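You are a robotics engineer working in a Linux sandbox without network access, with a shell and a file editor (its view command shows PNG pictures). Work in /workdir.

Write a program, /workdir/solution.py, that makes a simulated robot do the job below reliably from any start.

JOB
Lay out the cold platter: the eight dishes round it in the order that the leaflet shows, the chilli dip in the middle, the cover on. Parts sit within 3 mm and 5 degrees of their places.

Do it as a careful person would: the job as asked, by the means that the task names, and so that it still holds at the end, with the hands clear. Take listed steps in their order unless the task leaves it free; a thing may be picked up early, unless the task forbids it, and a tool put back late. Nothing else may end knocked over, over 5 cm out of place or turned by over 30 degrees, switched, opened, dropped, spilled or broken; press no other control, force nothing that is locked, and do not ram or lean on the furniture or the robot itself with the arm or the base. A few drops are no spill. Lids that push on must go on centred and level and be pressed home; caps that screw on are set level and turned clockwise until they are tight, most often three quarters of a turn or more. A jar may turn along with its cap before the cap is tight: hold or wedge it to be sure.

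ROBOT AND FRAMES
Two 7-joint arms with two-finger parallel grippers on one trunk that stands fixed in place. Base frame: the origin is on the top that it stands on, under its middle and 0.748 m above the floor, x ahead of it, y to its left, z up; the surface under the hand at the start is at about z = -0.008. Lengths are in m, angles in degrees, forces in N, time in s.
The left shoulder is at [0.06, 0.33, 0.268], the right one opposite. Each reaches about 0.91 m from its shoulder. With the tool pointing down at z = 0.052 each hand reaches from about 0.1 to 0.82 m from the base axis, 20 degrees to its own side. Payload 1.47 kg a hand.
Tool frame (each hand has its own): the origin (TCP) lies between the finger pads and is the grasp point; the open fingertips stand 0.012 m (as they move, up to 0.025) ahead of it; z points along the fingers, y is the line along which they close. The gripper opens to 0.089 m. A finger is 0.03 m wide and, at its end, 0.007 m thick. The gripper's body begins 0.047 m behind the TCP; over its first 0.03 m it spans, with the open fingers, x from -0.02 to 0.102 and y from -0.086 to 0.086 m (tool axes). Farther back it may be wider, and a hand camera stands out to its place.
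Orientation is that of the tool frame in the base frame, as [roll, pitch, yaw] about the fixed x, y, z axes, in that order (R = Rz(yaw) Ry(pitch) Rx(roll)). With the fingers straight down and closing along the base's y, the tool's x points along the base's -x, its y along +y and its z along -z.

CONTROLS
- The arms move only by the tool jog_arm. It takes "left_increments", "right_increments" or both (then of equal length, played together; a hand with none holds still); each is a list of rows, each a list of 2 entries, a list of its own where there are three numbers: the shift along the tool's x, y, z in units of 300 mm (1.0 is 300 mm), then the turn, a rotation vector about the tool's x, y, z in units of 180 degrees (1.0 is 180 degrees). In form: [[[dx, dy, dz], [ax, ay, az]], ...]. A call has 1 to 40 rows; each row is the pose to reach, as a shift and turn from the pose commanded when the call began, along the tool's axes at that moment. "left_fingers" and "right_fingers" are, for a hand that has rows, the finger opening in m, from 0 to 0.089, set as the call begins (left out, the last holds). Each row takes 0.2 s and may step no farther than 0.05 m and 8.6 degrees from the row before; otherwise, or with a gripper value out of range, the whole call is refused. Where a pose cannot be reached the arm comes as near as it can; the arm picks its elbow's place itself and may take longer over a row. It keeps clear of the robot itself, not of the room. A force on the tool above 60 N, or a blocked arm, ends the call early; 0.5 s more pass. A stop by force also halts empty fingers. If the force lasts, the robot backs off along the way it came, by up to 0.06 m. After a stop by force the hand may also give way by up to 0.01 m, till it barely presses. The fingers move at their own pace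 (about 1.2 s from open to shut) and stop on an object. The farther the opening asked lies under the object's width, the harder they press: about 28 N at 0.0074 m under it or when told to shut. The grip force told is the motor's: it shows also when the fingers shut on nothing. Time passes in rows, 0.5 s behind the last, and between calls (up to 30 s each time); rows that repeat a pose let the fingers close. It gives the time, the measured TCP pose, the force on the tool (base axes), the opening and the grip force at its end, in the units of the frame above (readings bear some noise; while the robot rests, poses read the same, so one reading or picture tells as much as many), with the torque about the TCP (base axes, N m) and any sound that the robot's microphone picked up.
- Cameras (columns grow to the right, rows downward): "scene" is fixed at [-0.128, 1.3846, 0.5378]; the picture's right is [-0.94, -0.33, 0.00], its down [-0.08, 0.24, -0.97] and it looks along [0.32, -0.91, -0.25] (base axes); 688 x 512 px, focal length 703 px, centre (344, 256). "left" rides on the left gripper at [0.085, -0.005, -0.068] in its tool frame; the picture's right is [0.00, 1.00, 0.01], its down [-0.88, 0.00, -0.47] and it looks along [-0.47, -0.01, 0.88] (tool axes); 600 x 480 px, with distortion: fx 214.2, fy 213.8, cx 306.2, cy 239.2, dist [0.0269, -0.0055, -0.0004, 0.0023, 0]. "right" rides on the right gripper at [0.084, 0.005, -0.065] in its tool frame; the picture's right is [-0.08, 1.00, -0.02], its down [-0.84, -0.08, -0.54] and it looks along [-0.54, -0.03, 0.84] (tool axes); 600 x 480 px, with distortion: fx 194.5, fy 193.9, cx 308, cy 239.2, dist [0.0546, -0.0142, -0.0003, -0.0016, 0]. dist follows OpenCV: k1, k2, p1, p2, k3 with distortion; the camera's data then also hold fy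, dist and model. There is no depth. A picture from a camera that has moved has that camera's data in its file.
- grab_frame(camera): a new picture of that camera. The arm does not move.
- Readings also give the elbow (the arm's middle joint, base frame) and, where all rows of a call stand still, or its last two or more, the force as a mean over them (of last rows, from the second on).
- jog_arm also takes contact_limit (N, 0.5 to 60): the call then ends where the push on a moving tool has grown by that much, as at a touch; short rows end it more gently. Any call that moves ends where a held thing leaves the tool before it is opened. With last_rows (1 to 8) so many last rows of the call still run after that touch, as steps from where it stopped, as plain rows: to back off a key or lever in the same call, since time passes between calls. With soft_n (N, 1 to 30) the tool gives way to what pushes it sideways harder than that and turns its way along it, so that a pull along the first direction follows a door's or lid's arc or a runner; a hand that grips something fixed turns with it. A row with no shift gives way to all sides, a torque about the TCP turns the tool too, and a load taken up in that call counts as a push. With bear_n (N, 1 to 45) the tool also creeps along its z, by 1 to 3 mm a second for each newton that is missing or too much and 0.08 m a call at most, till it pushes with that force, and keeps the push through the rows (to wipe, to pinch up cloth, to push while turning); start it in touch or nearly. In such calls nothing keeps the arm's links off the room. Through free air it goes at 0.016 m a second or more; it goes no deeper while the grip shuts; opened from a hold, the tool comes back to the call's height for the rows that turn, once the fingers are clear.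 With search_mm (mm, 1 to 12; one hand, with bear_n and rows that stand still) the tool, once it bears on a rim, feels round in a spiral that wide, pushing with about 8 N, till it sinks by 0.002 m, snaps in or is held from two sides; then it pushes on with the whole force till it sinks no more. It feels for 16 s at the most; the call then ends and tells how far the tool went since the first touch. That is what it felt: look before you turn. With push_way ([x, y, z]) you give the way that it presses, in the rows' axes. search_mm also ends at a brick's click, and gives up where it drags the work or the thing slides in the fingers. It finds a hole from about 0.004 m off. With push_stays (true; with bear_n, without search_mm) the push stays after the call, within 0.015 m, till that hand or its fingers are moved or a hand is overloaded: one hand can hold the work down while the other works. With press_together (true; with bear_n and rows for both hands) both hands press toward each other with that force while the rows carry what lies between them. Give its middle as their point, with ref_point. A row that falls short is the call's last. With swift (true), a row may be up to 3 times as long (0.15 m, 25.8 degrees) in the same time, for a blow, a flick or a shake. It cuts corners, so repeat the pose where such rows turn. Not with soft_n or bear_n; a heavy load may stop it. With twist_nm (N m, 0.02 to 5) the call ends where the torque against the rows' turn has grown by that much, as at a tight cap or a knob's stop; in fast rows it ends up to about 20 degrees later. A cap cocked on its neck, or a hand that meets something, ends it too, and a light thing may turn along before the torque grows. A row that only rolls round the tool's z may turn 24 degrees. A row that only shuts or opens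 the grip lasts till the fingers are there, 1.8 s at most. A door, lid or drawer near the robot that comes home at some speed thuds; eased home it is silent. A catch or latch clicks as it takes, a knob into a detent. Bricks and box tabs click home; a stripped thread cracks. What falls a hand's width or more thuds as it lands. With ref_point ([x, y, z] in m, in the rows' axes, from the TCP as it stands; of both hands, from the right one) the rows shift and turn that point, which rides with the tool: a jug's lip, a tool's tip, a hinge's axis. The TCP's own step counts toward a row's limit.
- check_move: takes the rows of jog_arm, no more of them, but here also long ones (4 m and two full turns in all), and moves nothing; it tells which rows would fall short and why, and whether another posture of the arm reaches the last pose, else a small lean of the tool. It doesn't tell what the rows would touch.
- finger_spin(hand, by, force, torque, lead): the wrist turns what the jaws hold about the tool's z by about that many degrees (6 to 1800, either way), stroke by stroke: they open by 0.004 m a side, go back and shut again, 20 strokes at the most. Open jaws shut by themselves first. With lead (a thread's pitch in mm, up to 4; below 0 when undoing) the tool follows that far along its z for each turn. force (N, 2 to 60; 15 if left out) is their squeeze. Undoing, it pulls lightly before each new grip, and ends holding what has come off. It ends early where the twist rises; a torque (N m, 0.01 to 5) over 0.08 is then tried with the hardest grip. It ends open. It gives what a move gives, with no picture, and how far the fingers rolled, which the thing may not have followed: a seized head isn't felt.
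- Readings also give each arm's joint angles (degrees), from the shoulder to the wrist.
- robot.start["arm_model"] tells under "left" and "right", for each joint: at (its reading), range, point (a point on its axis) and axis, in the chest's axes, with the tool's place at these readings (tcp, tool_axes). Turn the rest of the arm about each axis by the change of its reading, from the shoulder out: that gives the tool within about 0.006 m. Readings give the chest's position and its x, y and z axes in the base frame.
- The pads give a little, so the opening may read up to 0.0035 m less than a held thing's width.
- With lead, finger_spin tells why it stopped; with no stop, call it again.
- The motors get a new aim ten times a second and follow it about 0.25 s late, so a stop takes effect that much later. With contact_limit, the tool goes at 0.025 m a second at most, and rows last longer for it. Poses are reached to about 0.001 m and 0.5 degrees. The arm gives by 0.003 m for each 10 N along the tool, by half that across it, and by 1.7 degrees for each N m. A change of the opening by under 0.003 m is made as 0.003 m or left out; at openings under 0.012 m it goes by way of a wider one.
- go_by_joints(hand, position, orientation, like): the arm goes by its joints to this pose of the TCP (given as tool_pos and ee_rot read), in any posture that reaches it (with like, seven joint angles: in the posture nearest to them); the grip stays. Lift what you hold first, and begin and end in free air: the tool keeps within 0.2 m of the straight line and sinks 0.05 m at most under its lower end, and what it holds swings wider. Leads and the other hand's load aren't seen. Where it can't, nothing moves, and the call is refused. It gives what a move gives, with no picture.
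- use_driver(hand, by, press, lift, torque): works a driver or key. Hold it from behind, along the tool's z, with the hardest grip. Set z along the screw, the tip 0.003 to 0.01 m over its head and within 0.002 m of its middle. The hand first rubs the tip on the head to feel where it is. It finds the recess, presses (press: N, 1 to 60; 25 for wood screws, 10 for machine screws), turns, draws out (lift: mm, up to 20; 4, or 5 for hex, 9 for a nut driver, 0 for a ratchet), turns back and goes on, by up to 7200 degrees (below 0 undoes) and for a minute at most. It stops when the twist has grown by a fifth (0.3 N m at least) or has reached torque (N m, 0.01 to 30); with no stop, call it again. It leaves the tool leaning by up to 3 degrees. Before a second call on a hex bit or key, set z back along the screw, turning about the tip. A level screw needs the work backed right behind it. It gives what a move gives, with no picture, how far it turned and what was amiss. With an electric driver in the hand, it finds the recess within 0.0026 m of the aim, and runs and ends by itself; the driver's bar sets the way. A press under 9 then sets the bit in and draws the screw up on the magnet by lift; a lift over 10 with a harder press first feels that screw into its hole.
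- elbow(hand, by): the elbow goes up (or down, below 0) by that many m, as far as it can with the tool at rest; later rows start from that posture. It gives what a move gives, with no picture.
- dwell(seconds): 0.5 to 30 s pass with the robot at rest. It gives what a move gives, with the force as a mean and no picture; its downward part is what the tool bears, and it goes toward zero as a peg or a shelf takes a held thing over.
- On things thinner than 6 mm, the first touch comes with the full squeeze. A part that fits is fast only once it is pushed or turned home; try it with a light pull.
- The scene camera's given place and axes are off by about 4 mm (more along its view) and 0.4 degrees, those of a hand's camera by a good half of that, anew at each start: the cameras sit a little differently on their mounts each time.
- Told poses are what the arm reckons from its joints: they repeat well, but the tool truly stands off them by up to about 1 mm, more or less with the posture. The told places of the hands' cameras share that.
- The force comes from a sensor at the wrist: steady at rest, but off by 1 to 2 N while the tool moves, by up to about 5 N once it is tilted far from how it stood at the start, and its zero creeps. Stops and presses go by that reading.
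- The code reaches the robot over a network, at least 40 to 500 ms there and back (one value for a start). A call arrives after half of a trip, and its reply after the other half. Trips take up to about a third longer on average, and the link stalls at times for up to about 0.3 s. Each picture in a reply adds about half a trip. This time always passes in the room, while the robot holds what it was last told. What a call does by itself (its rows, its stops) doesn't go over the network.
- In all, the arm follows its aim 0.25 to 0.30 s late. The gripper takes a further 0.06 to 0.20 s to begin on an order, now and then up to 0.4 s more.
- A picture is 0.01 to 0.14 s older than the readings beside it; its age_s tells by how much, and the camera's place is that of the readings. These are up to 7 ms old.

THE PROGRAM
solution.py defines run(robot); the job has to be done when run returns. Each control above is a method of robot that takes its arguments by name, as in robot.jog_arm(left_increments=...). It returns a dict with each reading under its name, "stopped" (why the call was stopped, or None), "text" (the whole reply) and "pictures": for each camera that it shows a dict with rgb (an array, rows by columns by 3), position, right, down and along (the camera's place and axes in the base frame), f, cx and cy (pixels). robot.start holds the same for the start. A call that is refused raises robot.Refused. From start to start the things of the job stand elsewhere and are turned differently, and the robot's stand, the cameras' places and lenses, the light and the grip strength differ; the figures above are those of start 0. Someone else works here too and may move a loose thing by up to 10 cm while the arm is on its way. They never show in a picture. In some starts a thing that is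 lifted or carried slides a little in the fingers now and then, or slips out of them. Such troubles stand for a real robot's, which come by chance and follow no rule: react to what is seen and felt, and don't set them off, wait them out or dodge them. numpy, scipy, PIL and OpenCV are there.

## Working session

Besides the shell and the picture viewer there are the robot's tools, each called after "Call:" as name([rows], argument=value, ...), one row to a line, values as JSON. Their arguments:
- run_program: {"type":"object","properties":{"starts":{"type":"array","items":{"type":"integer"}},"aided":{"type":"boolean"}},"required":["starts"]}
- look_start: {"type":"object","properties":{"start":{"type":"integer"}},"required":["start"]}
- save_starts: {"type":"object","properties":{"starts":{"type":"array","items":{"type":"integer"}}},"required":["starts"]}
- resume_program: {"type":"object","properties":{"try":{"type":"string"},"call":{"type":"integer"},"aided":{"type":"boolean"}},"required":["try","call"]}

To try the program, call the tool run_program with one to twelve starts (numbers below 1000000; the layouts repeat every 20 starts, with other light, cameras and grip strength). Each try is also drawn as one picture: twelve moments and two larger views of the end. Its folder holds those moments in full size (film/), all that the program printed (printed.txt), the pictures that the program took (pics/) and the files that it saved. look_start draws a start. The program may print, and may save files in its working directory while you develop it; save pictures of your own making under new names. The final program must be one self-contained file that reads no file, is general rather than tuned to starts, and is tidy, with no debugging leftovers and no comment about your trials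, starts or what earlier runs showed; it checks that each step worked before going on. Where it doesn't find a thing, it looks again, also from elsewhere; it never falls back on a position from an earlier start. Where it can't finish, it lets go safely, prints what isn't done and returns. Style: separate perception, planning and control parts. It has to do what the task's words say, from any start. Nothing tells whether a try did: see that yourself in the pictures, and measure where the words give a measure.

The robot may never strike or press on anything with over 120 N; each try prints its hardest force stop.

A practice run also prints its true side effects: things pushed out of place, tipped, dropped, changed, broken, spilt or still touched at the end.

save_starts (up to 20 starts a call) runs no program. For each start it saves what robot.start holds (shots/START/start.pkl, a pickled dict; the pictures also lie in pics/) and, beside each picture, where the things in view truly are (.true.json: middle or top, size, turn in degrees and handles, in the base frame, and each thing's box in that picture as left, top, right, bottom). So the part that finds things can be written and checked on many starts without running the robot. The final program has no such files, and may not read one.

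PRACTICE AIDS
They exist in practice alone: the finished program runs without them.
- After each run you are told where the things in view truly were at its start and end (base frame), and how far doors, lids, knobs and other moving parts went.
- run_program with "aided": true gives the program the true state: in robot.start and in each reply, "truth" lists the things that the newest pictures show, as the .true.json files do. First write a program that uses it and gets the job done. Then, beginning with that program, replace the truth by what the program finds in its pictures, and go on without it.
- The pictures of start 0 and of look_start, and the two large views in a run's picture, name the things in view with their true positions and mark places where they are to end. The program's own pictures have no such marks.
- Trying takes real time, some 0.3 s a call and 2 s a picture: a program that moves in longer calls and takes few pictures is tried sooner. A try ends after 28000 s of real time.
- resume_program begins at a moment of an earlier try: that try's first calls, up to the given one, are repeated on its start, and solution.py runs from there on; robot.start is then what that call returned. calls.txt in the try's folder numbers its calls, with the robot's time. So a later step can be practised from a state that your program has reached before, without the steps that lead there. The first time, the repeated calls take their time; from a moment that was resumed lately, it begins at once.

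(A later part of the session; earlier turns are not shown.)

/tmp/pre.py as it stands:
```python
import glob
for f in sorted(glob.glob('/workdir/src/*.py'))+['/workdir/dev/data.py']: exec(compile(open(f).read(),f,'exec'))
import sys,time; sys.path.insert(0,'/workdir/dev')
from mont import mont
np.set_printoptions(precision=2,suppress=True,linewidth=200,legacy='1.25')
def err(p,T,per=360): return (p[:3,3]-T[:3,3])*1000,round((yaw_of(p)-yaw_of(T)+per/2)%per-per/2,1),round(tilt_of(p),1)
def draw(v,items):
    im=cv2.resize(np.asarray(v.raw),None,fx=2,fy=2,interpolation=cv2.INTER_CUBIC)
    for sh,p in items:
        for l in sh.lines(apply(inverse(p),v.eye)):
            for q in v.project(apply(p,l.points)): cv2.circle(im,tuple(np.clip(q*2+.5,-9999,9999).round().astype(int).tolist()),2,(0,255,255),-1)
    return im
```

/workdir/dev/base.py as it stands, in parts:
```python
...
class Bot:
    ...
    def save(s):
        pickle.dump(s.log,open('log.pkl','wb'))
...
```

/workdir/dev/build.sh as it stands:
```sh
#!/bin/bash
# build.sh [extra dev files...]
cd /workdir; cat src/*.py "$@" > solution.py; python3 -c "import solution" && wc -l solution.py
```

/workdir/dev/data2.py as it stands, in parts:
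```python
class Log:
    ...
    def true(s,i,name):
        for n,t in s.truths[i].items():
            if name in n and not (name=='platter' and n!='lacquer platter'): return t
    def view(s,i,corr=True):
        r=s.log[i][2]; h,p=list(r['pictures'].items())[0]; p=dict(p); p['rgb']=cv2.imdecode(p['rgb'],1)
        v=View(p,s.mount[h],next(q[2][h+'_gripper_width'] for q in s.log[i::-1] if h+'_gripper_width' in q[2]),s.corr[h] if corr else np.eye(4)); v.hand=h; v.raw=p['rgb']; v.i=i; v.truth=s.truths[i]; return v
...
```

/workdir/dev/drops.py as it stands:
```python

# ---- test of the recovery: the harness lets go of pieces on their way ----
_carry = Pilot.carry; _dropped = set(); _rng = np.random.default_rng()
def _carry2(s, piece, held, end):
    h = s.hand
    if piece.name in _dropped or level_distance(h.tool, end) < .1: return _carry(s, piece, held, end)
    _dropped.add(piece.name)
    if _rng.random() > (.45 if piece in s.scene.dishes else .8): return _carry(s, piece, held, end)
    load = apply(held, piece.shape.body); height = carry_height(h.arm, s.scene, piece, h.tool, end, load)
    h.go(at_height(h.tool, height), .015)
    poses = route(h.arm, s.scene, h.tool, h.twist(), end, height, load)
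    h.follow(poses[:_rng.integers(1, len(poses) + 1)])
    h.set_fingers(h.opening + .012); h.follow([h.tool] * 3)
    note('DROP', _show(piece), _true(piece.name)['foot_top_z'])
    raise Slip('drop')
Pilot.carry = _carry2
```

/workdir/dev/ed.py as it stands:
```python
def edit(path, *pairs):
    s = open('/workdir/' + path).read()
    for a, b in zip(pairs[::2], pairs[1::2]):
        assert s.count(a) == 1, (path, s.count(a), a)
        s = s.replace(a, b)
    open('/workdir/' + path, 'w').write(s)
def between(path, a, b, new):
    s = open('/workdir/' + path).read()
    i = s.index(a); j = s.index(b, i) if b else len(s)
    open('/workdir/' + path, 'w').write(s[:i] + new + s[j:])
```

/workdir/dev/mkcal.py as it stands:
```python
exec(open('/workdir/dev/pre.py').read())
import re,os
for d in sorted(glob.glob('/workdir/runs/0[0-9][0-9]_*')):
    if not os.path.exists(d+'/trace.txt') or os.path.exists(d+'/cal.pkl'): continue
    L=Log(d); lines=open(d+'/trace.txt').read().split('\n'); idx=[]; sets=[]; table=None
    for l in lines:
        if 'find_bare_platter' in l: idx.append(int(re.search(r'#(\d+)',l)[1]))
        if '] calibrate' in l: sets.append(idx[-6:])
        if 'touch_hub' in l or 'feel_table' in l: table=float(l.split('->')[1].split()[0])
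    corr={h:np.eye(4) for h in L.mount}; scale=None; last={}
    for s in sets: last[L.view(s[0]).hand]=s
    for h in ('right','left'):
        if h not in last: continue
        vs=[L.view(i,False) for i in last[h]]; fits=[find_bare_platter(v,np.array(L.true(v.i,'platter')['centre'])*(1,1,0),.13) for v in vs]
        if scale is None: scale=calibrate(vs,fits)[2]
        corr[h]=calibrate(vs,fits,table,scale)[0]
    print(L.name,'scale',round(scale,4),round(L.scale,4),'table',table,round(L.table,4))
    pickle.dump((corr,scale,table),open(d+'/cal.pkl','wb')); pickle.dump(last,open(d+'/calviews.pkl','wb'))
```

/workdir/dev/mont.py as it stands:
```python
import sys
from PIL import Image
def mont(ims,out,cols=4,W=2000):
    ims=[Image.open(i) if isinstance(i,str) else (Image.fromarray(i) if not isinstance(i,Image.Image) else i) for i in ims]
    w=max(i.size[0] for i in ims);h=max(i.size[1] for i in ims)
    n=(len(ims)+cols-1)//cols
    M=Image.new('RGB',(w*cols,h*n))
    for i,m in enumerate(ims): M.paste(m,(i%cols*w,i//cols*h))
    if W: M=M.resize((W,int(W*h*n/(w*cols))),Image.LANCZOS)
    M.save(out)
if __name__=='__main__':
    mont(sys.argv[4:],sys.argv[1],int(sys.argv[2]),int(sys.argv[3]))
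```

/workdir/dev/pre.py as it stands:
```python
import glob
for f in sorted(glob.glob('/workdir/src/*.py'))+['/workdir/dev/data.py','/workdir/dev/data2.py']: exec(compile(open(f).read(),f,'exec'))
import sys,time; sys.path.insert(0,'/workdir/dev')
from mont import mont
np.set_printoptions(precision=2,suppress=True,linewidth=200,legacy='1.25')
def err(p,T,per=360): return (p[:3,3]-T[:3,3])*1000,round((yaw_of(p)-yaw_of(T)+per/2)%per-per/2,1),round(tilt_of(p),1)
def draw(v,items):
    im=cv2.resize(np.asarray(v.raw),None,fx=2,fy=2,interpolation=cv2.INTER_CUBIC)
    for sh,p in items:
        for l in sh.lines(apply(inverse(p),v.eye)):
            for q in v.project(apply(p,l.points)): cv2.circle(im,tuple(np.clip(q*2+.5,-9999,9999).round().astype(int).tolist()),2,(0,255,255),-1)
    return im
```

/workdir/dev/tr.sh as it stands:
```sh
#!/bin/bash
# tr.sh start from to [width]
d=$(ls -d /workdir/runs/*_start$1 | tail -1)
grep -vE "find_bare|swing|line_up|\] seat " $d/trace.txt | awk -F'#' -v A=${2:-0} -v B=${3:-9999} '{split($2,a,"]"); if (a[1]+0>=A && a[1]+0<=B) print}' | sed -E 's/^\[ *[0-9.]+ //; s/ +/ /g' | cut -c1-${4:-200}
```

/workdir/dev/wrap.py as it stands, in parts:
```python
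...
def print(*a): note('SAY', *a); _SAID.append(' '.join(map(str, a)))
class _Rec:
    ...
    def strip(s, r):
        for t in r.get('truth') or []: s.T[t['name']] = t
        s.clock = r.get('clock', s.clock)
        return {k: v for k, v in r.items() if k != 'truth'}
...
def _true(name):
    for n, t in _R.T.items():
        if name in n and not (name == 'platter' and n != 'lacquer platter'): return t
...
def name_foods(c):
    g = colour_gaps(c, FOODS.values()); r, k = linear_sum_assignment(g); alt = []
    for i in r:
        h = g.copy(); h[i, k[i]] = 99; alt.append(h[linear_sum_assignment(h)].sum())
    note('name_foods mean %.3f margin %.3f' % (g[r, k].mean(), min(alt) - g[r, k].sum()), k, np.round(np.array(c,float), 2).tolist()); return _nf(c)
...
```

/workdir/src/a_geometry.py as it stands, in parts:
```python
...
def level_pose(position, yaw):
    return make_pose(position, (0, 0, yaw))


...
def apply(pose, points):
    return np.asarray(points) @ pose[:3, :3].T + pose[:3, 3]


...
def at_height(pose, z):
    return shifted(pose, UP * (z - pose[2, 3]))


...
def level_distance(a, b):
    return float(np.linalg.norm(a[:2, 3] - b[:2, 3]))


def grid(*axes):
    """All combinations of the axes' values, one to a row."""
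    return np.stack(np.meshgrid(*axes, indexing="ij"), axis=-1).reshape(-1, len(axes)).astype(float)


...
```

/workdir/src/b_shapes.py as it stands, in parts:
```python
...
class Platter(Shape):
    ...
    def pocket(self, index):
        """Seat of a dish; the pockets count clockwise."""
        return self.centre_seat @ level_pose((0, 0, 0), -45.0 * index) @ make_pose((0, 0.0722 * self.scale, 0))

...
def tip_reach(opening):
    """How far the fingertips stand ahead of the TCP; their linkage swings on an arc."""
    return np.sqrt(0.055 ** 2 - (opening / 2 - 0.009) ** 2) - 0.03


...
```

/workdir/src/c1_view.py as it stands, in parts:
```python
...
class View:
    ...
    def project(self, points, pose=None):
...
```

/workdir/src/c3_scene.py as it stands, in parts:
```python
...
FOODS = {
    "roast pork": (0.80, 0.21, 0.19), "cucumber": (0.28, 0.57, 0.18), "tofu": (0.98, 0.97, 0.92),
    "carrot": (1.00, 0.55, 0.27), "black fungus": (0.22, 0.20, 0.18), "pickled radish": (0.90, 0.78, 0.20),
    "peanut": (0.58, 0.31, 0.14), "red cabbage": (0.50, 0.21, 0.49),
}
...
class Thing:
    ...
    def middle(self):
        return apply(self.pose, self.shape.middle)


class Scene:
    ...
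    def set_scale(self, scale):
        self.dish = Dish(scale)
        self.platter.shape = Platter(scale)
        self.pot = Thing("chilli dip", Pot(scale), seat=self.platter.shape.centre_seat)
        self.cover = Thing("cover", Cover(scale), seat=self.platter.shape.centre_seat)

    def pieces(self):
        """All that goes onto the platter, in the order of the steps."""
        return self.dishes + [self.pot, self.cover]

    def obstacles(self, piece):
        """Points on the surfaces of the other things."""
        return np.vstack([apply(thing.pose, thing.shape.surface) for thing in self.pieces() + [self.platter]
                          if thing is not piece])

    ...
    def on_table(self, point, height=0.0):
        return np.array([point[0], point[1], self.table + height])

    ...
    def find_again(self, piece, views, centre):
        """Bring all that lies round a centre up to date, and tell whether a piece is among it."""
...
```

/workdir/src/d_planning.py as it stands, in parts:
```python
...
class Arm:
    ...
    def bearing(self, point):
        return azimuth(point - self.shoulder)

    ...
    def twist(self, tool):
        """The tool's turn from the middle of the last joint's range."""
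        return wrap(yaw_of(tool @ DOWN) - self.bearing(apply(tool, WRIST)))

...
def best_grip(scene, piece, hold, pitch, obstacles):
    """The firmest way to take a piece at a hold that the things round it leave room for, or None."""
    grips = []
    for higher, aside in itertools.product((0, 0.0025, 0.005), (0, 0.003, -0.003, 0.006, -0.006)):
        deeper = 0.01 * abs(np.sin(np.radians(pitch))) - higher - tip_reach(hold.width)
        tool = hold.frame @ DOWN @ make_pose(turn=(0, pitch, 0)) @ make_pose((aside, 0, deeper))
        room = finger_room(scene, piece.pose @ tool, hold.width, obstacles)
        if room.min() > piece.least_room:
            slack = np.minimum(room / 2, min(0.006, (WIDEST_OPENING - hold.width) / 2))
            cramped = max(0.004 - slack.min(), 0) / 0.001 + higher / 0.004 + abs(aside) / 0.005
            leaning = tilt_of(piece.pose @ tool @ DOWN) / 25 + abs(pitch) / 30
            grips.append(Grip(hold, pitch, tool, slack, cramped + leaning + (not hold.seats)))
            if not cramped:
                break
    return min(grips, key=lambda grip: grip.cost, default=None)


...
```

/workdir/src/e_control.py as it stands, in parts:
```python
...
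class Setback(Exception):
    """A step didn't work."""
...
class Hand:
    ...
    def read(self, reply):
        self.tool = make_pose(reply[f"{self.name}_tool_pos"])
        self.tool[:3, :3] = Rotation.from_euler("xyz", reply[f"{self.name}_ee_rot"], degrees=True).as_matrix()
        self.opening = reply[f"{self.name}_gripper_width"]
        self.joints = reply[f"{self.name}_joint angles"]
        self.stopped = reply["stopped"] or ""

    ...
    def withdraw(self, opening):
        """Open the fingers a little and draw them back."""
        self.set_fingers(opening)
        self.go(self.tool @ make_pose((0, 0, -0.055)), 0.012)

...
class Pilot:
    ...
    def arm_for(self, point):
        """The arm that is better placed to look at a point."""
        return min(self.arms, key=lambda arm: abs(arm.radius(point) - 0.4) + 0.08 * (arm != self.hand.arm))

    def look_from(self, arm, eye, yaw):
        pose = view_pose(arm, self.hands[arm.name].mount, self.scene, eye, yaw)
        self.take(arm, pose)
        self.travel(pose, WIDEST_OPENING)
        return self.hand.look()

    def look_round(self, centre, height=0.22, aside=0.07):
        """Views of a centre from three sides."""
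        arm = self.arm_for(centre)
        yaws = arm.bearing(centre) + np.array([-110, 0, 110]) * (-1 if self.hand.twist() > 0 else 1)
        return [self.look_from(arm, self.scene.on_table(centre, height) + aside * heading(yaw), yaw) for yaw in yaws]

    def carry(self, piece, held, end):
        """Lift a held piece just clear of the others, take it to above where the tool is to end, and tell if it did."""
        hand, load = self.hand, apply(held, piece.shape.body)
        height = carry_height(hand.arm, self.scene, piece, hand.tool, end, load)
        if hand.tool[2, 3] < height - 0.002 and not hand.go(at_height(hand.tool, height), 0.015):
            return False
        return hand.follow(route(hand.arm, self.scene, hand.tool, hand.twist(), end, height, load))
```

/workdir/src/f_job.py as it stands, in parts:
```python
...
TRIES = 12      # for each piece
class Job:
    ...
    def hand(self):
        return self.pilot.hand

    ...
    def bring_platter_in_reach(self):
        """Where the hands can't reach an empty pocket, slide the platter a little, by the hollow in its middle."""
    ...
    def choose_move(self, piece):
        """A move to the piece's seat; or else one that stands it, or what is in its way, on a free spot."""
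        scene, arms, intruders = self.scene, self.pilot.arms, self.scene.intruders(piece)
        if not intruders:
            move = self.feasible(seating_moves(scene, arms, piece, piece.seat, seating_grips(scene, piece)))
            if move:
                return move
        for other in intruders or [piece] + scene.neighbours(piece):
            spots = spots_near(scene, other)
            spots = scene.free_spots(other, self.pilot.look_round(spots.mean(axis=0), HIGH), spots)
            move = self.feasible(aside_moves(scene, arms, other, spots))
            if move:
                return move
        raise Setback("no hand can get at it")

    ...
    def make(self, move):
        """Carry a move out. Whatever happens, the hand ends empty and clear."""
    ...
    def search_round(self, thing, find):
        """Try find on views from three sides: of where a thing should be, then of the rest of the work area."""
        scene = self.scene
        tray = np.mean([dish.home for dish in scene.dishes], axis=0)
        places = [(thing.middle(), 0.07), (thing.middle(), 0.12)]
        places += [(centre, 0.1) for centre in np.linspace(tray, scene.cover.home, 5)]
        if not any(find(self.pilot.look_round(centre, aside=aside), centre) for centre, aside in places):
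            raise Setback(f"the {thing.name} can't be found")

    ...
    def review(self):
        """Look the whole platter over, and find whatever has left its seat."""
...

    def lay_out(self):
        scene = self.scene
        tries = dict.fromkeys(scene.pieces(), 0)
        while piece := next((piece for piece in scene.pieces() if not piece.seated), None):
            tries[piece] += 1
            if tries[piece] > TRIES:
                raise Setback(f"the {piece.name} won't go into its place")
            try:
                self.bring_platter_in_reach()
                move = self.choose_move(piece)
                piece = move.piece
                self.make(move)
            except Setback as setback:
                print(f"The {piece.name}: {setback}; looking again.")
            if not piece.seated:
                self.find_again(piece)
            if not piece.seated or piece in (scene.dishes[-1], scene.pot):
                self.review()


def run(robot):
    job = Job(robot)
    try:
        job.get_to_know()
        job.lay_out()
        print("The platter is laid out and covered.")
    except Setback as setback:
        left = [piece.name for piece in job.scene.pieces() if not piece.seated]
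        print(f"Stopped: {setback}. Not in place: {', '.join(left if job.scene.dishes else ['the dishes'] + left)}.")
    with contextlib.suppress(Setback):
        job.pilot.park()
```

```bash
cd /workdir && sed -i 's/colour_gaps(c, FOODS.values())/colour_gaps(c, FOODS.values(), .35)/' dev/wrap.py && dev/build.sh dev/wrap.py dev/drops.py
```

```text
1909 solution.py
```

Call:
run_program(starts=[121,127,129], aided=true)

```text
start 121: the program ran to its end; ended at 2272 s after 1025 calls; force stops 0; side effects: none; picture: runs/017_start121/film.png
truly, at the start (base frame, m): lacquer platter middle [0.346, -0.018, 0.003], turned -106.0 degrees; roast pork dish middle [0.496, 0.281, 0.012], turned 114.0 degrees; cucumber dish middle [0.41, 0.173, 0.012], turned 36.0 degrees; tofu dish middle [0.431, 0.357, 0.012], turned -131.0 degrees; carrot dish middle [0.345, 0.366, 0.012], turned 121.0 degrees; black fungus dish middle [0.497, 0.169, 0.012], turned -106.0 degrees; pickled radish dish middle [0.519, 0.359, 0.012], turned 121.0 degrees; peanut dish middle [0.325, 0.176, 0.012], turned -110.0 degrees; red cabbage dish middle [0.325, 0.285, 0.012], turned -164.0 degrees; chilli dip pot middle [0.427, 0.256, 0.015], turned -157.0 degrees; platter cover middle [0.274, -0.303, 0.029], turned -47.0 degrees; cold platter leaflet middle [0.583, -0.313, 0.126], turned -92.0 degrees; brown tray middle [0.417, 0.263, 0.0], turned -93.0 degrees; jug middle [0.879, -0.142, 0.167], turned -110.0 degrees
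truly, at the end (base frame, m): lacquer platter middle [0.346, -0.018, 0.003], turned -106.0 degrees; roast pork dish middle [0.285, -0.052, 0.015], turned 119.0 degrees; cucumber dish middle [0.279, 0.002, 0.015], turned 74.0 degrees; tofu dish middle [0.312, 0.043, 0.015], turned 29.0 degrees; carrot dish middle [0.366, 0.048, 0.015], turned -16.0 degrees; black fungus dish middle [0.407, 0.015, 0.015], turned -61.0 degrees; pickled radish dish middle [0.412, -0.038, 0.015], turned -106.0 degrees; peanut dish middle [0.379, -0.08, 0.015], turned -152.0 degrees; red cabbage dish middle [0.327, -0.084, 0.015], turned 163.0 degrees; chilli dip pot middle [0.344, -0.014, 0.027], turned 155.0 degrees; platter cover middle [0.274, -0.303, 0.029], turned -47.0 degrees
FAIL [294.   86.    8.1] clock 2272 calls 1025 cpu 134 kled radish: there is no room for the fingers|chilli dip: there is no room for the fingers|roast pork: there is no room for the fingers|chilli dip: no hand can get at it|chilli dip: no hand can get at it|chilli dip: no hand can get at it|roast pork: there is no room for the fingers|chilli dip: no hand can get at it|chilli dip: no hand can get at it|chilli dip: no hand can get at it|chilli dip: no hand can get at it|Stopped: the chilli dip won't go into its place. Not in place: chilli dip, cover.

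start 127: the program ran to its end; ended at 716 s after 351 calls; force stops 0; side effects: none; picture: runs/017_start127/film.png
truly, at the start (base frame, m): lacquer platter middle [0.3, -0.055, 0.005], turned -137.0 degrees; roast pork dish middle [0.31, 0.282, 0.014], turned -148.0 degrees; cucumber dish middle [0.48, 0.376, 0.014], turned 108.0 degrees; tofu dish middle [0.397, 0.378, 0.014], turned -92.0 degrees; carrot dish middle [0.462, 0.247, 0.014], turned 94.0 degrees; black fungus dish middle [0.468, 0.161, 0.014], turned -170.0 degrees; pickled radish dish middle [0.303, 0.187, 0.014], turned -110.0 degrees; peanut dish middle [0.321, 0.385, 0.014], turned 12.0 degrees; red cabbage dish middle [0.381, 0.194, 0.014], turned -110.0 degrees; chilli dip pot middle [0.392, 0.275, 0.017], turned 26.0 degrees; platter cover middle [0.287, -0.377, 0.031], turned -93.0 degrees; cold platter leaflet middle [0.614, -0.278, 0.128], turned -95.0 degrees; brown tray middle [0.392, 0.275, 0.002], turned -95.0 degrees
truly, at the end (base frame, m): lacquer platter middle [0.301, -0.055, 0.005], turned -136.0 degrees; roast pork dish middle [0.35, -0.105, 0.018], turned -137.0 degrees; cucumber dish middle [0.3, -0.125, 0.018], turned 179.0 degrees; tofu dish middle [0.251, -0.103, 0.018], turned 134.0 degrees; carrot dish middle [0.231, -0.053, 0.018], turned 89.0 degrees; black fungus dish middle [0.252, -0.004, 0.018], turned 44.0 degrees; pickled radish dish middle [0.304, 0.016, 0.018], turned -1.0 degrees; peanut dish middle [0.374, 0.088, 0.024], turned -71.0 degrees; red cabbage dish middle [0.382, 0.195, 0.014], turned -110.0 degrees; platter cover middle [0.287, -0.377, 0.031], turned -93.0 degrees
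FAIL [342.3 109.   11.1] clock 716 calls 351 cpu 65 cucumber: drop|tofu: drop|carrot: drop|black fungus: drop|pickled radish: drop|peanut: drop|Stopped: the peanut can't be found. Not in place: peanut, red cabbage, chilli dip, cover.

start 129: the program ran to its end; ended at 777 s after 378 calls; force stops 0; side effects: none; picture: runs/017_start129/film.png
truly, at the start (base frame, m): lacquer platter middle [0.331, -0.172, 0.003], turned 18.0 degrees; roast pork dish middle [0.275, 0.068, 0.011], turned -92.0 degrees; cucumber dish middle [0.353, 0.23, 0.011], turned -167.0 degrees; tofu dish middle [0.357, 0.04, 0.011], turned 49.0 degrees; carrot dish middle [0.425, 0.061, 0.011], turned -114.0 degrees; black fungus dish middle [0.274, 0.162, 0.011], turned -118.0 degrees; pickled radish dish middle [0.277, 0.248, 0.011], turned 163.0 degrees; peanut dish middle [0.439, 0.149, 0.011], turned -57.0 degrees; red cabbage dish middle [0.44, 0.25, 0.011], turned 112.0 degrees; chilli dip pot middle [0.352, 0.142, 0.015], turned 167.0 degrees; platter cover middle [0.232, -0.448, 0.03], turned 77.0 degrees; brown tray middle [0.358, 0.15, -0.001], turned -91.0 degrees; cold platter leaflet middle [0.564, -0.424, 0.125], turned -97.0 degrees
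truly, at the end (base frame, m): lacquer platter middle [0.253, -0.117, 0.003], turned 17.0 degrees; roast pork dish middle [0.232, -0.045, 0.016], turned 17.0 degrees; cucumber dish middle [0.288, -0.05, 0.016], turned -28.0 degrees; tofu dish middle [0.325, -0.095, 0.016], turned -74.0 degrees; carrot dish middle [0.319, -0.153, 0.016], turned -118.0 degrees; black fungus dish middle [0.275, -0.189, 0.016], turned -164.0 degrees; pickled radish dish middle [0.218, -0.183, 0.016], turned 152.0 degrees; peanut dish middle [0.181, -0.137, 0.016], turned 107.0 degrees; red cabbage dish middle [0.186, -0.081, 0.016], turned 62.0 degrees; chilli dip pot middle [0.253, -0.117, 0.019], turned 123.0 degrees; platter cover middle [0.254, -0.116, 0.039], turned 169.0 degrees
OK [1.9 1.  0.3] clock 777 calls 378 cpu 51 carrot: drop|black fungus: drop|red cabbage: drop|chilli dip: drop|cover: drop|platter is laid out and covered.
```

```bash
cd /workdir && for s in 121 127 129; do echo == $s; dev/tr.sh $s 0 9999 190 | grep -E "DROP|find_tipped|SAY.*slipped" | head -14; done; python3 - <<'E'
exec(open('dev/pre.py').read())
import re
from PIL import Image
ims=[]
for s,name in ((121,'chilli'),(127,'peanut')):
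    L=Log(s); i=[int(re.search(r'#(\d+)',l)[1]) for l in open(L.dir+'/trace.txt') if 'DROP '+name in l][0]
    for j in [j for j in L.frames if j>i][:3]:
        v=L.view(j); t=L.true(j,name); u=v.project(np.array(t['centre'])); ims.append(cv2.resize(cv2.getRectSubPix(v.raw,(130,130),tuple(map(float,u))),None,fx=3,fy=3,interpolation=cv2.INTER_CUBIC))
    print(t)
Image.fromarray(np.vstack([np.hstack(ims[:3]),np.hstack(ims[3:])])).save('/tmp/a.png')
E
```

```text
== 121
#92] DROP cucumber:<[409.9 173. -3.2] y35.9 t0.3> true[0.291, 0.013, 0.023] 34.0 t14 [0.0, 0.045]
#174] DROP tofu:<[430.8 356.2 -2.9] y-130.8 t0.3> true[0.408, 0.345, 0.012] -156.0 t0 [-0.002, 0.026]
#257] DROP carrot:<[343.8 365.6 -3.3] y121.3 t0.3> true[0.353, 0.118, 0.02] 17.0 t17 [-0.005, 0.045]
#350] DROP pickled radish:<[518.5 359.6 -3.4] y120.7 t0.0> true[0.418, -0.026, 0.035] -126.0 t36 [-0.003, 0.072]
#358] find_tipped [] -> Fit(0.78,3,<[417. -17.4 22.9] y-120.5 t36.0>) 2.2s
#405] DROP red cabbage:<[325. 284. -3.3] y-163.4 t0.2> true[0.327, -0.084, 0.015] 163.0 t0 [0.001, 0.03]
#432] DROP chilli dip:<[427.4 256. -2. ] y-0.0 t0.2> true[0.344, -0.014, 0.027] 155.0 t86 [-0.005, 0.059]
#440] find_tipped [] -> Fit(0.15,0,<[379.1 0.4 22.6] y7.2 t67.3>) 1.2s
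#446] find_tipped [] -> Fit(0.53,1,<[351.1 1.9 25.9] y-4.2 t85.8>) 1.2s
#510] find_tipped [] -> Fit(0.54,1,<[351. 1.7 26.3] y14.1 t85.8>) 1.2s
#611] find_tipped [] -> Fit(0.54,1,<[350.8 1.7 26.3] y-4.3 t85.6>) 1.2s
#665] find_tipped [] -> Fit(0.53,1,<[351.6 1.7 25.3] y14.1 t85.6>) 1.2s
#721] find_tipped [] -> Fit(0.55,1,<[351.3 1.7 26.4] y14.2 t85.8>) 1.2s
#832] find_tipped [] -> Fit(0.55,1,<[351.3 1.5 25.3] y14.1 t85.6>) 1.2s
== 127
#85] DROP cucumber:<[479.7 375.7 -0.9] y108.8 t0.4> true[0.381, 0.1, 0.01] 167.0 t0 [-0.004, 0.024]
#125] DROP tofu:<[396.8 377.9 -0.9] y-92.5 t0.3> true[0.283, -0.048, 0.025] 131.0 t1 [0.009, 0.04]
#166] DROP carrot:<[462.2 247.6 -1.4] y93.9 t0.1> true[0.281, -0.013, 0.025] 101.0 t2 [0.01, 0.041]
#206] DROP black fungus:<[466.9 161.8 -1.7] y-170.5 t0.6> true[0.431, 0.145, 0.019] 159.0 t12 [-0.002, 0.041]
#250] DROP pickled radish:<[303.1 187.4 -0.8] y-110.0 t0.1> true[0.303, 0.171, 0.017] -96.0 t9 [-0.004, 0.038]
#302] DROP peanut:<[320.8 385.1 -1.5] y12.3 t0.2> true[0.374, 0.089, 0.024] -71.0 t90 [-0.005, 0.053]
#310] find_tipped [] -> Fit(0.23,0,<[360.4 8.5 9.2] y90.4 t47.9>) 1.9s
#316] find_tipped [] -> Fit(0.38,0,<[360.6 4.1 30.6] y67.5 t79.4>) 1.9s
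#322] find_tipped [] -> Fit(0.23,0,<[480.4 343.9 41.1] y-87.1 t69.8>) 1.9s
#328] find_tipped [] -> Fit(0.19,1,<[387. -3.8 24.7] y58.9 t27.6>) 2.0s
#334] find_tipped [] -> Fit(0.23,0,<[323.1 -2.4 39.6] y-117.1 t79.7>) 2.1s
#340] find_tipped [] -> Fit(0.25,0,<[311.3 -86.2 14.7] y102.7 t44.3>) 2.0s
#349] find_tipped [] -> Fit(0.16,0,<[ 216.8 -376.2 21.6] y-112.1 t53.3>) 2.0s
== 129
#134] DROP carrot:<[424.8 61.6 -5.2] y-113.7 t0.2> true[0.38, -0.045, 0.008] -136.0 t0 [-0.008, 0.023]
#174] DROP black fungus:<[274.1 162.2 -5.9] y-118.5 t0.2> true[0.265, -0.114, 0.03] -141.0 t36 [-0.011, 0.07]
#284] DROP red cabbage:<[439.2 250.2 -5.8] y111.4 t0.2> true[0.186, -0.081, 0.016] 62.0 t0 [0.001, 0.031]
#317] DROP chilli dip:<[352. 142.1 -4.3] y-0.0 t0.2> true[0.253, -0.117, 0.019] 123.0 t0 [0.001, 0.038]
#345] DROP cover:<[ 228.6 -444.6 -10.1] y-0.0 t2.2> true[0.256, -0.404, 0.03] 93.0 t0 [-0.008, 0.068]
{'name': 'chilli dip pot', 'centre': [0.344, -0.014, 0.027], 'size': [0.055, 0.055, 0.035], 'yaw': 155.0, 'tilt': 86, 'foot_top_z': [-0.005, 0.059]}
{'name': 'peanut dish', 'centre': [0.374, 0.088, 0.024], 'size': [0.07, 0.057, 0.029], 'yaw': -71.0, 'tilt': 90, 'foot_top_z': [-0.007, 0.054]}
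```

View /tmp/a.png

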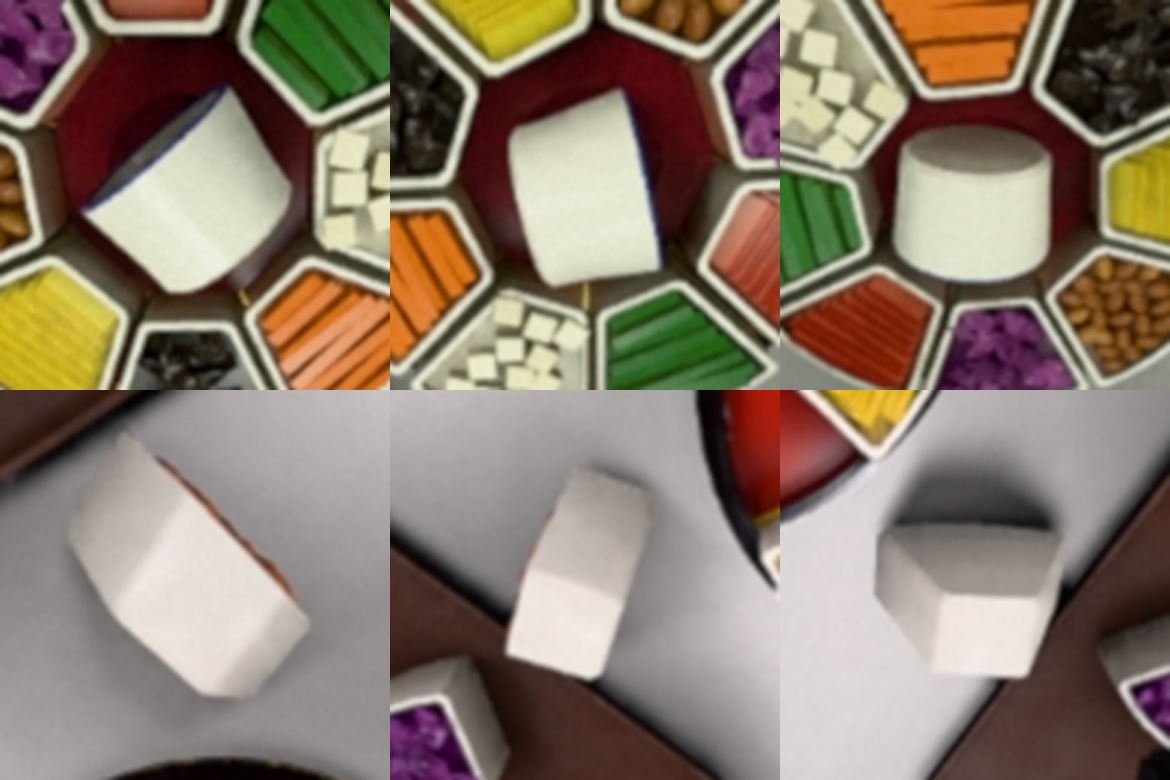

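```bash
cd /workdir && python3 - <<'E'
import sys; sys.path.insert(0,'dev')
from ed import edit, between
p='src/e_control.py'
between(p,'    def look_round(','    def carry(','''    def look_round(self, centre, height=0.22, offset=(0.07, 0)):
        """Views of a centre from three sides. The camera stands off from it, backward and sideways, by the offset."""
        arm, centre = self.arm_for(centre), self.scene.on_table(centre)
        yaws = arm.bearing(centre) + np.array([-110, 0, 110]) * (-1 if self.hand.twist() > 0 else 1)
        return [self.look_from(arm, apply(level_pose(centre, yaw), (*offset, height)), yaw) for yaw in yaws]

''')
p='src/c3_scene.py'
edit(p,'''    def obstacles(self''','''    def next_piece(self):
        return next((piece for piece in self.pieces() if not piece.seated), None)

    def obstacles(self''')
p='src/d_planning.py'
edit(p,'''    for higher, aside in itertools.product((0, 0.0025, 0.005), (0, 0.003, -0.003, 0.006, -0.006)):
        deeper = 0.01 * abs(np.sin(np.radians(pitch))) - higher - tip_reach(hold.width)
''','''    beyond = 0.01 * abs(np.sin(np.radians(pitch)))      # leaning fingertips reach past the hold
    for higher, aside in grid(np.arange(0, 0.006 + beyond / 4, 0.0025), (0, 0.003, -0.003, 0.006, -0.006)):
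        deeper = beyond - higher - tip_reach(hold.width)
''')
p='src/f_job.py'
edit(p,'''        places = [(thing.middle(), 0.07), (thing.middle(), 0.12)]
        places += [(centre, 0.1) for centre in np.linspace(tray, scene.cover.home, 5)]
        if not any(find(self.pilot.look_round(centre, aside=aside), centre) for centre, aside in places):
''','''        steep, *slanting = (0.07, 0), (0.13, 0.08), (0.13, -0.08)
        places = [(thing.middle(), offset) for offset in [steep] + slanting]
        places += [(centre, offset) for offset in slanting for centre in np.linspace(tray, scene.cover.home, 5)]
        if not any(find(self.pilot.look_round(centre, offset=offset), centre) for centre, offset in places):
''',
'''        if not intruders:
''','''        if piece is scene.next_piece() and not intruders:
''')
between(p,'    def lay_out(self):','def run(robot)','''    def attempt(self, piece):
        """Move a piece, or one that is in its way, and look at the outcome. Tell whether the piece itself went."""
        moved, went = piece, False
        try:
            self.bring_platter_in_reach()
            move = self.choose_move(piece)
            moved = move.piece
            self.make(move)
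            went = moved is piece
        except Setback as setback:
            print(f"The {moved.name}: {setback}; looking again.")
        if not moved.seated:
            self.find_again(moved)
        if not moved.seated or moved in (self.scene.dishes[-1], self.scene.pot):
            self.review()
        return went or piece.seated

    def lay_out(self):
        tries = {piece: iter(range(TRIES)) for piece in self.scene.pieces()}
        while piece := self.scene.next_piece():
            if not any(self.attempt(piece) for _ in tries[piece]):
                raise Setback(f"the {piece.name} won't go into its place")


''')
E
python3 dev/mkcal.py >/dev/null
cat > dev/mkresume.py <<'E'
# mkresume.py RUNDIR CALL LASTPIECE : writes dev/resume.py, which rebuilds the job's state at that call
exec(open('/workdir/dev/pre.py').read())
import base64
L=Log('/workdir/runs/'+sys.argv[1]); n=int(sys.argv[2]); st=L.log[0][2]
start={k:v for k,v in st.items() if k not in('pictures','truth')}; start['pictures']={h:{k:v for k,v in p.items() if k!='rgb'} for h,p in st['pictures'].items()}
data=dict(start=start,corr={h:c.tolist() for h,c in L.corr.items()},scale=float(L.scale),table=L.table,now=L.truths[n],first=L.truths[70],last=sys.argv[3])
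open('/workdir/dev/resume.py','w').write('''
import base64
_D = pickle.loads(base64.b64decode(%r))
def _tp(t): return level_pose([t['centre'][0], t['centre'][1], t['centre'][2] - t['size'][2] / 2], t['yaw'])
_init = Job.__init__
def _init2(s, robot):
    now = robot.start; robot.start = {**_D['start'], **{k: v for k, v in now.items() if k != 'pictures'}}
    robot.T = {**_D['now'], **robot.T}; robot.log[0][2]['pictures'] = {}
    keep = robot.start; robot.start = _D['start']; _init(s, robot); robot.start = keep
    for h in s.pilot.hands.values(): h.read(keep); h.correction = np.array(_D['corr'][h.name])
    s.pilot.hand = min(s.pilot.hands.values(), key=lambda h: abs(h.tool[1, 3]))
Job.__init__ = _init2
def _know(s):
    sc = s.scene; sc.set_scale(_D['scale']); sc.table = _D['table']; sc.order = list(FOODS)
    sc.leaflet.pose = _tp(_true('leaflet')); sc.platter.pose = at_height(_tp(_true('platter')), sc.table)
    med = dict(zip(FOODS, [(.68,.2,.16),(.27,.51,.19),(.97,.95,.88),(.95,.52,.26),(.2,.16,.14),(.95,.81,.2),(.53,.31,.14),(.41,.19,.44)]))
    sc.dishes = [Thing(n, sc.dish, colour=np.array(med[n])) for n in FOODS]
    for p in sc.pieces():
        p.pose = _tp(_true(p.name)); p.home = np.array(_D['first'][_true(p.name)['name']]['centre'])
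    k = min(range(8), key=lambda k: level_distance(sc.platter.pose @ sc.platter.shape.pocket(k), sc.dishes[0].pose))
    for i, d in enumerate(sc.dishes): d.seat = sc.platter.shape.pocket(k + i)
    for p in sc.pieces(): p.seated = p.name != _D['last'] and level_distance(p.pose, sc.platter.pose @ p.seat) < .004
    p = next(p for p in sc.pieces() if p.name == _D['last']); p.pose = level_pose(s.hand.tool[:3, 3], 0)
    s.hand.withdraw(.07); s.find_again(p); s.review()
Job.get_to_know = _know
''' % base64.b64encode(pickle.dumps(data)))
E
grep -n -m3 "^ *30[12]" runs/017_start127/calls.txt | cut -c1-150; head -3 runs/017_start127/calls.txt | cut -c1-150
python3 dev/mkresume.py 017_start127 302 peanut && dev/build.sh dev/wrap.py dev/resume.py
```

```text
301:301 583.6 s jog_arm
302:302 585.1 s jog_arm
1 1.0 s jog_arm
2 1.2 s grab_frame
3 3.1 s jog_arm
1927 solution.py
```

Call:
resume_program(try="017_start127", call=302, aided=true)

```text
start 127: the program ran to its end; ended at 963 s after 185 calls; force stops 0; side effects: none; picture: runs/018_start127/film.png
truly, at the start (base frame, m): lacquer platter middle [0.3, -0.055, 0.005], turned -137.0 degrees; roast pork dish middle [0.31, 0.282, 0.014], turned -148.0 degrees; cucumber dish middle [0.48, 0.376, 0.014], turned 108.0 degrees; tofu dish middle [0.397, 0.378, 0.014], turned -92.0 degrees; carrot dish middle [0.462, 0.247, 0.014], turned 94.0 degrees; black fungus dish middle [0.468, 0.161, 0.014], turned -170.0 degrees; pickled radish dish middle [0.303, 0.187, 0.014], turned -110.0 degrees; peanut dish middle [0.321, 0.385, 0.014], turned 12.0 degrees; red cabbage dish middle [0.381, 0.194, 0.014], turned -110.0 degrees; chilli dip pot middle [0.392, 0.275, 0.017], turned 26.0 degrees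; platter cover middle [0.287, -0.377, 0.031], turned -93.0 degrees; cold platter leaflet middle [0.614, -0.278, 0.128], turned -95.0 degrees; brown tray middle [0.392, 0.275, 0.002], turned -95.0 degrees
truly, at the end (base frame, m): lacquer platter middle [0.301, -0.055, 0.005], turned -136.0 degrees; roast pork dish middle [0.35, -0.105, 0.018], turned -136.0 degrees; cucumber dish middle [0.3, -0.125, 0.018], turned 179.0 degrees; tofu dish middle [0.25, -0.103, 0.018], turned 134.0 degrees; carrot dish middle [0.23, -0.053, 0.018], turned 89.0 degrees; black fungus dish middle [0.251, -0.004, 0.018], turned 44.0 degrees; pickled radish dish middle [0.303, 0.016, 0.018], turned -1.0 degrees; peanut dish middle [0.351, -0.006, 0.018], turned -47.0 degrees; red cabbage dish middle [0.372, -0.056, 0.018], turned -92.0 degrees; chilli dip pot middle [0.301, -0.054, 0.021], turned -5.0 degrees; platter cover middle [0.301, -0.054, 0.039], turned -31.0 degrees
OK [1.5 1.  1.1] clock 963 calls 185 cpu 23 peanut: it slipped out of the fingers|peanut: there is no room for the fingers|platter is laid out and covered.
```

```bash
cd /workdir && dev/tr.sh 127 0 130 210 | grep -v "find_standing\|platter_shift"; python3 dev/mkresume.py 017_start121 432 "chilli dip" && dev/build.sh dev/wrap.py dev/resume.py
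```

```text
#8] find_tipped [] -> Fit(0.22,0,<[360.7 8.7 9.7] y89.1 t48.5>) 2.2s
#8] find_again [peanut:<[350.3 33.1 84.6] y0.0 t0.0> true[0.374, 0.088, 0.024] -71.0 t90] -> False 4.8s
#14] find_tipped [] -> Fit(0.64,1,<[361.5 83.4 24.4] y-68.4 t89.5>) 2.2s
#14] find_again [peanut:<[361.5 83.4 24.4] y-68.4 t89.5> true[0.374, 0.088, 0.024] -71.0 t90] -> True 4.9s
#28] choose_move [peanut:<[361.5 83.4 24.4] y-68.4 t89.5> true[0.374, 0.088, 0.024] -71.0 t90] -> Move(peanut,left,seats=False,cost=11.0,Grip(90,p90,[6. 6.],6.0)) 0.4s
#30] track peanut:<[361.5 83.4 24.4] y-68.4 t89.5> true[0.374, 0.088, 0.024] -71.0 t90 -> Fit(0.65,1,<[361.4 83.5 24. ] y-67.1 t90.2>)
#33] feel False [ 0.3 0.2 -0. ] [ 34. 12. 4. 142. -5. 30. 62.]
#34] pick [peanut:<[361.4 83.5 24. ] y-67.1 t90.2> true[0.374, 0.088, 0.024] -70.0 t90] -> <[-15.2 -0. 0.1] y90.0 t90.0> 0.1s
#36] STOP stopped in row 9 (left hand): the held thing left the tool; the commanded pose is now the measured one
#38] SAY The peanut: it slipped out of the fingers; looking again.
#44] track chilli dip:<[391.8 275.5 -0.6] y-0.0 t0.3> true[0.392, 0.274, 0.017] 26.0 t0 -> Fit(0.00,0,<[391.8 275.5 -0.6] y-0.0 t0.3>)
#44] find_again [peanut:<[424.2 11.2 -4.4] y-45.5 t0.7> true[0.424, 0.011, 0.01] -46.0 t0] -> True 2.3s
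#53] choose_move [peanut:<[424.2 11.2 -4.4] y-45.5 t0.7> true[0.424, 0.011, 0.01] -46.0 t0] -> Move(peanut,left,seats=True,cost=4.8,Grip(0,p0,[1.053 6. ],4.8)) 0.0s
#55] track peanut:<[424.2 11.2 -4.4] y-45.5 t0.7> true[0.424, 0.011, 0.01] -46.0 t0 -> Fit(0.75,1,<[423.5 11.7 -5. ] y-45.5 t0.2>)
#55] SAY The peanut: there is no room for the fingers; looking again.
#61] find_again [peanut:<[424. 11.8 -4.4] y-45.6 t0.3> true[0.424, 0.011, 0.01] -46.0 t0] -> True 2.3s
#75] choose_move [peanut:<[424. 11.8 -4.4] y-45.6 t0.3> true[0.424, 0.011, 0.01] -46.0 t0] -> Move(peanut,left,seats=False,cost=2.6,Grip(90,p0,[6. 6.],1.0)) 0.5s
#77] track peanut:<[424. 11.8 -4.4] y-45.6 t0.3> true[0.424, 0.011, 0.01] -46.0 t0 -> Fit(0.87,1,<[422.4 10.9 -5.9] y-45.7 t0.7>)
#80] feel False [0.2 0.2 0.2] [ 35. 22. 4. 125. -1. 34. 84.]
#81] pick [peanut:<[422.4 10.9 -5.9] y-45.7 t0.7> true[0.424, 0.011, 0.01] -46.0 t0] -> <[-16. -0. 33.8] y90.0 t180.0> 0.1s
#84] feel True [ 0.5 -0.5 7.4] [ 50. -17. 11. 175. 9. 22. 52.]
#95] find_again [peanut:<[172.9 124.8 -4.1] y-89.2 t0.3> true[0.172, 0.124, 0.01] -89.0 t0] -> True 2.0s
#104] choose_move [peanut:<[172.9 124.8 -4.1] y-89.2 t0.3> true[0.172, 0.124, 0.01] -89.0 t0] -> Move(peanut,right,seats=True,cost=0.1,Grip(180,p0,[6. 6.],0.0)) 0.0s
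#106] track peanut:<[172.9 124.8 -4.1] y-89.2 t0.3> true[0.172, 0.124, 0.01] -89.0 t0 -> Fit(0.65,1,<[173.1 124.3 -5. ] y-89.3 t0.3>)
#109] feel False [ 0.8 0.2 -0. ] [ 64. 20. 12. 129. -8. 32. -9.]
#110] pick [peanut:<[173.1 124.3 -5. ] y-89.3 t0.3> true[0.174, 0.124, 0.01] -89.0 t0] -> <[-0. -0. 36.7] y180.0 t180.0> 0.1s
#113] fit_held [] -> Fit(0.73,1,<[353.1 -6.1 45.5] y-46.2 t0.1>) 0.1s
#115] feel True [-0.3 -0. 5.2] [ 43. 13. 5. 136. -2. 30. -84.]
#118] in_seat peanut True <[-0.2 -0.2 -0.6] y-0.5 t0.3>
#119] choose_move [red cabbage:<[381.6 195. -1.1] y-109.9 t0.5> true[0.382, 0.194, 0.014] -110.0 t0] -> Move(red cabbage,right,seats=True,cost=0.1,Grip(180,p0,[6. 6.],0.0)) 0.0s
#121] track red cabbage:<[381.6 195. -1.1] y-109.9 t0.5> true[0.382, 0.194, 0.014] -110.0 t0 -> Fit(0.88,1,<[382.7 194.2 -0.8] y-110.3 t0.4>)
#124] feel False [-0.4 -0.2 -0.5] [ 57. 41. 2. 91. -2. 48. -10.]
#125] pick [red cabbage:<[382.7 194.2 -0.8] y-110.3 t0.4> true[0.382, 0.194, 0.014] -110.0 t0] -> <[-0. -0. 36.7] y180.0 t180.0> 0.1s
#128] fit_held [] -> Fit(0.59,1,<[372.2 -54.8 48.4] y-91.5 t1.0>) 0.1s
#130] feel True [ 0.5 -0.3 10.2] [ 38. 10. 3. 140. -2. 30. -46.]
1927 solution.py
```

Call:
resume_program(try="017_start121", call=432, aided=true)

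```text
start 121: the program ran to its end; ended at 1135 s after 92 calls; force stops 0; side effects: none; picture: runs/019_start121/film.png
truly, at the start (base frame, m): lacquer platter middle [0.346, -0.018, 0.003], turned -106.0 degrees; roast pork dish middle [0.496, 0.281, 0.012], turned 114.0 degrees; cucumber dish middle [0.41, 0.173, 0.012], turned 36.0 degrees; tofu dish middle [0.431, 0.357, 0.012], turned -131.0 degrees; carrot dish middle [0.345, 0.366, 0.012], turned 121.0 degrees; black fungus dish middle [0.497, 0.169, 0.012], turned -106.0 degrees; pickled radish dish middle [0.519, 0.359, 0.012], turned 121.0 degrees; peanut dish middle [0.325, 0.176, 0.012], turned -110.0 degrees; red cabbage dish middle [0.325, 0.285, 0.012], turned -164.0 degrees; chilli dip pot middle [0.427, 0.256, 0.015], turned -157.0 degrees; platter cover middle [0.274, -0.303, 0.029], turned -47.0 degrees; cold platter leaflet middle [0.583, -0.313, 0.126], turned -92.0 degrees; brown tray middle [0.417, 0.263, 0.0], turned -93.0 degrees; jug middle [0.879, -0.142, 0.167], turned -110.0 degrees
truly, at the end (base frame, m): lacquer platter middle [0.346, -0.018, 0.003], turned -106.0 degrees; roast pork dish middle [0.285, -0.052, 0.015], turned 119.0 degrees; cucumber dish middle [0.279, 0.002, 0.015], turned 74.0 degrees; tofu dish middle [0.312, 0.043, 0.015], turned 29.0 degrees; carrot dish middle [0.366, 0.048, 0.015], turned -16.0 degrees; black fungus dish middle [0.407, 0.015, 0.015], turned -62.0 degrees; pickled radish dish middle [0.412, -0.038, 0.015], turned -106.0 degrees; peanut dish middle [0.379, -0.08, 0.015], turned -152.0 degrees; red cabbage dish middle [0.327, -0.084, 0.015], turned 163.0 degrees; chilli dip pot middle [0.346, -0.019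, 0.019], turned -129.0 degrees; platter cover middle [0.346, -0.018, 0.036], turned -31.0 degrees
OK [1.5 1.  1.1] clock 1134 calls 92 cpu 14 platter is laid out and covered.
```

```bash
cd /workdir && cat > dev/build.sh <<'E'
#!/bin/bash
# build.sh [extra dev files...]
cd /workdir; python3 - src/*.py "$@" <<'P'
import sys
open('solution.py','w').write('\n\n\n'.join(open(f).read().strip('\n') for f in sys.argv[1:])+'\n')
P
python3 -B -c "import solution" && wc -l solution.py
E
cat > dev/lint.py <<'E'
import ast,re,builtins,collections
src=open('/workdir/solution.py').read(); tree=ast.parse(src)
words=collections.Counter(n.id for n in ast.walk(tree) if isinstance(n,ast.Name) and isinstance(n.ctx,ast.Load))+collections.Counter(n.attr for n in ast.walk(tree) if isinstance(n,ast.Attribute) and isinstance(n.ctx,ast.Load))
defined=set(dir(builtins))
for n in ast.walk(tree):
    name=None
    if isinstance(n,(ast.FunctionDef,ast.ClassDef)): name=n.name
    elif isinstance(n,ast.Name) and isinstance(n.ctx,ast.Store): name=n.id
    elif isinstance(n,ast.Attribute) and isinstance(n.ctx,ast.Store): name=n.attr
    elif isinstance(n,ast.arg): name=n.arg
    elif isinstance(n,ast.alias): name=n.asname or n.name
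    if name:
        defined.add(name)
        if not words[name] and not name.startswith('_') and name!='run': print('unused',name,getattr(n,'lineno',0))
for n in ast.walk(tree):
    if isinstance(n,ast.Name) and n.id not in defined: print('undefined',n.id,n.lineno)
    if isinstance(n,ast.FunctionDef):
        loads={m.id for m in ast.walk(n) if isinstance(m,ast.Name) and isinstance(m.ctx,ast.Load)}
        for x in {m.id for m in ast.walk(n) if isinstance(m,ast.Name) and isinstance(m.ctx,ast.Store)}|{a.arg for a in n.args.args}:
            if x not in loads and x not in('_','self'): print('local unused',n.name,x)
for i,l in enumerate(src.split('\n')):
    if len(l)>120 or l!=l.rstrip(): print('long',i+1,len(l))
if '\n\n\n\n' in src: print('blank lines')
E
dev/build.sh && python3 dev/lint.py; sed -i 's/(.45 if piece in s.scene.dishes else .8)/(.4 if piece in s.scene.dishes else 1)/' dev/drops.py; dev/build.sh dev/wrap.py dev/drops.py
```

```text
1797 solution.py
local unused scan_lines eye
local unused lines eye
undefined refusal 1296
undefined setback 1723
undefined setback 1795
undefined refusal 1296
undefined setback 1773
1917 solution.py
```

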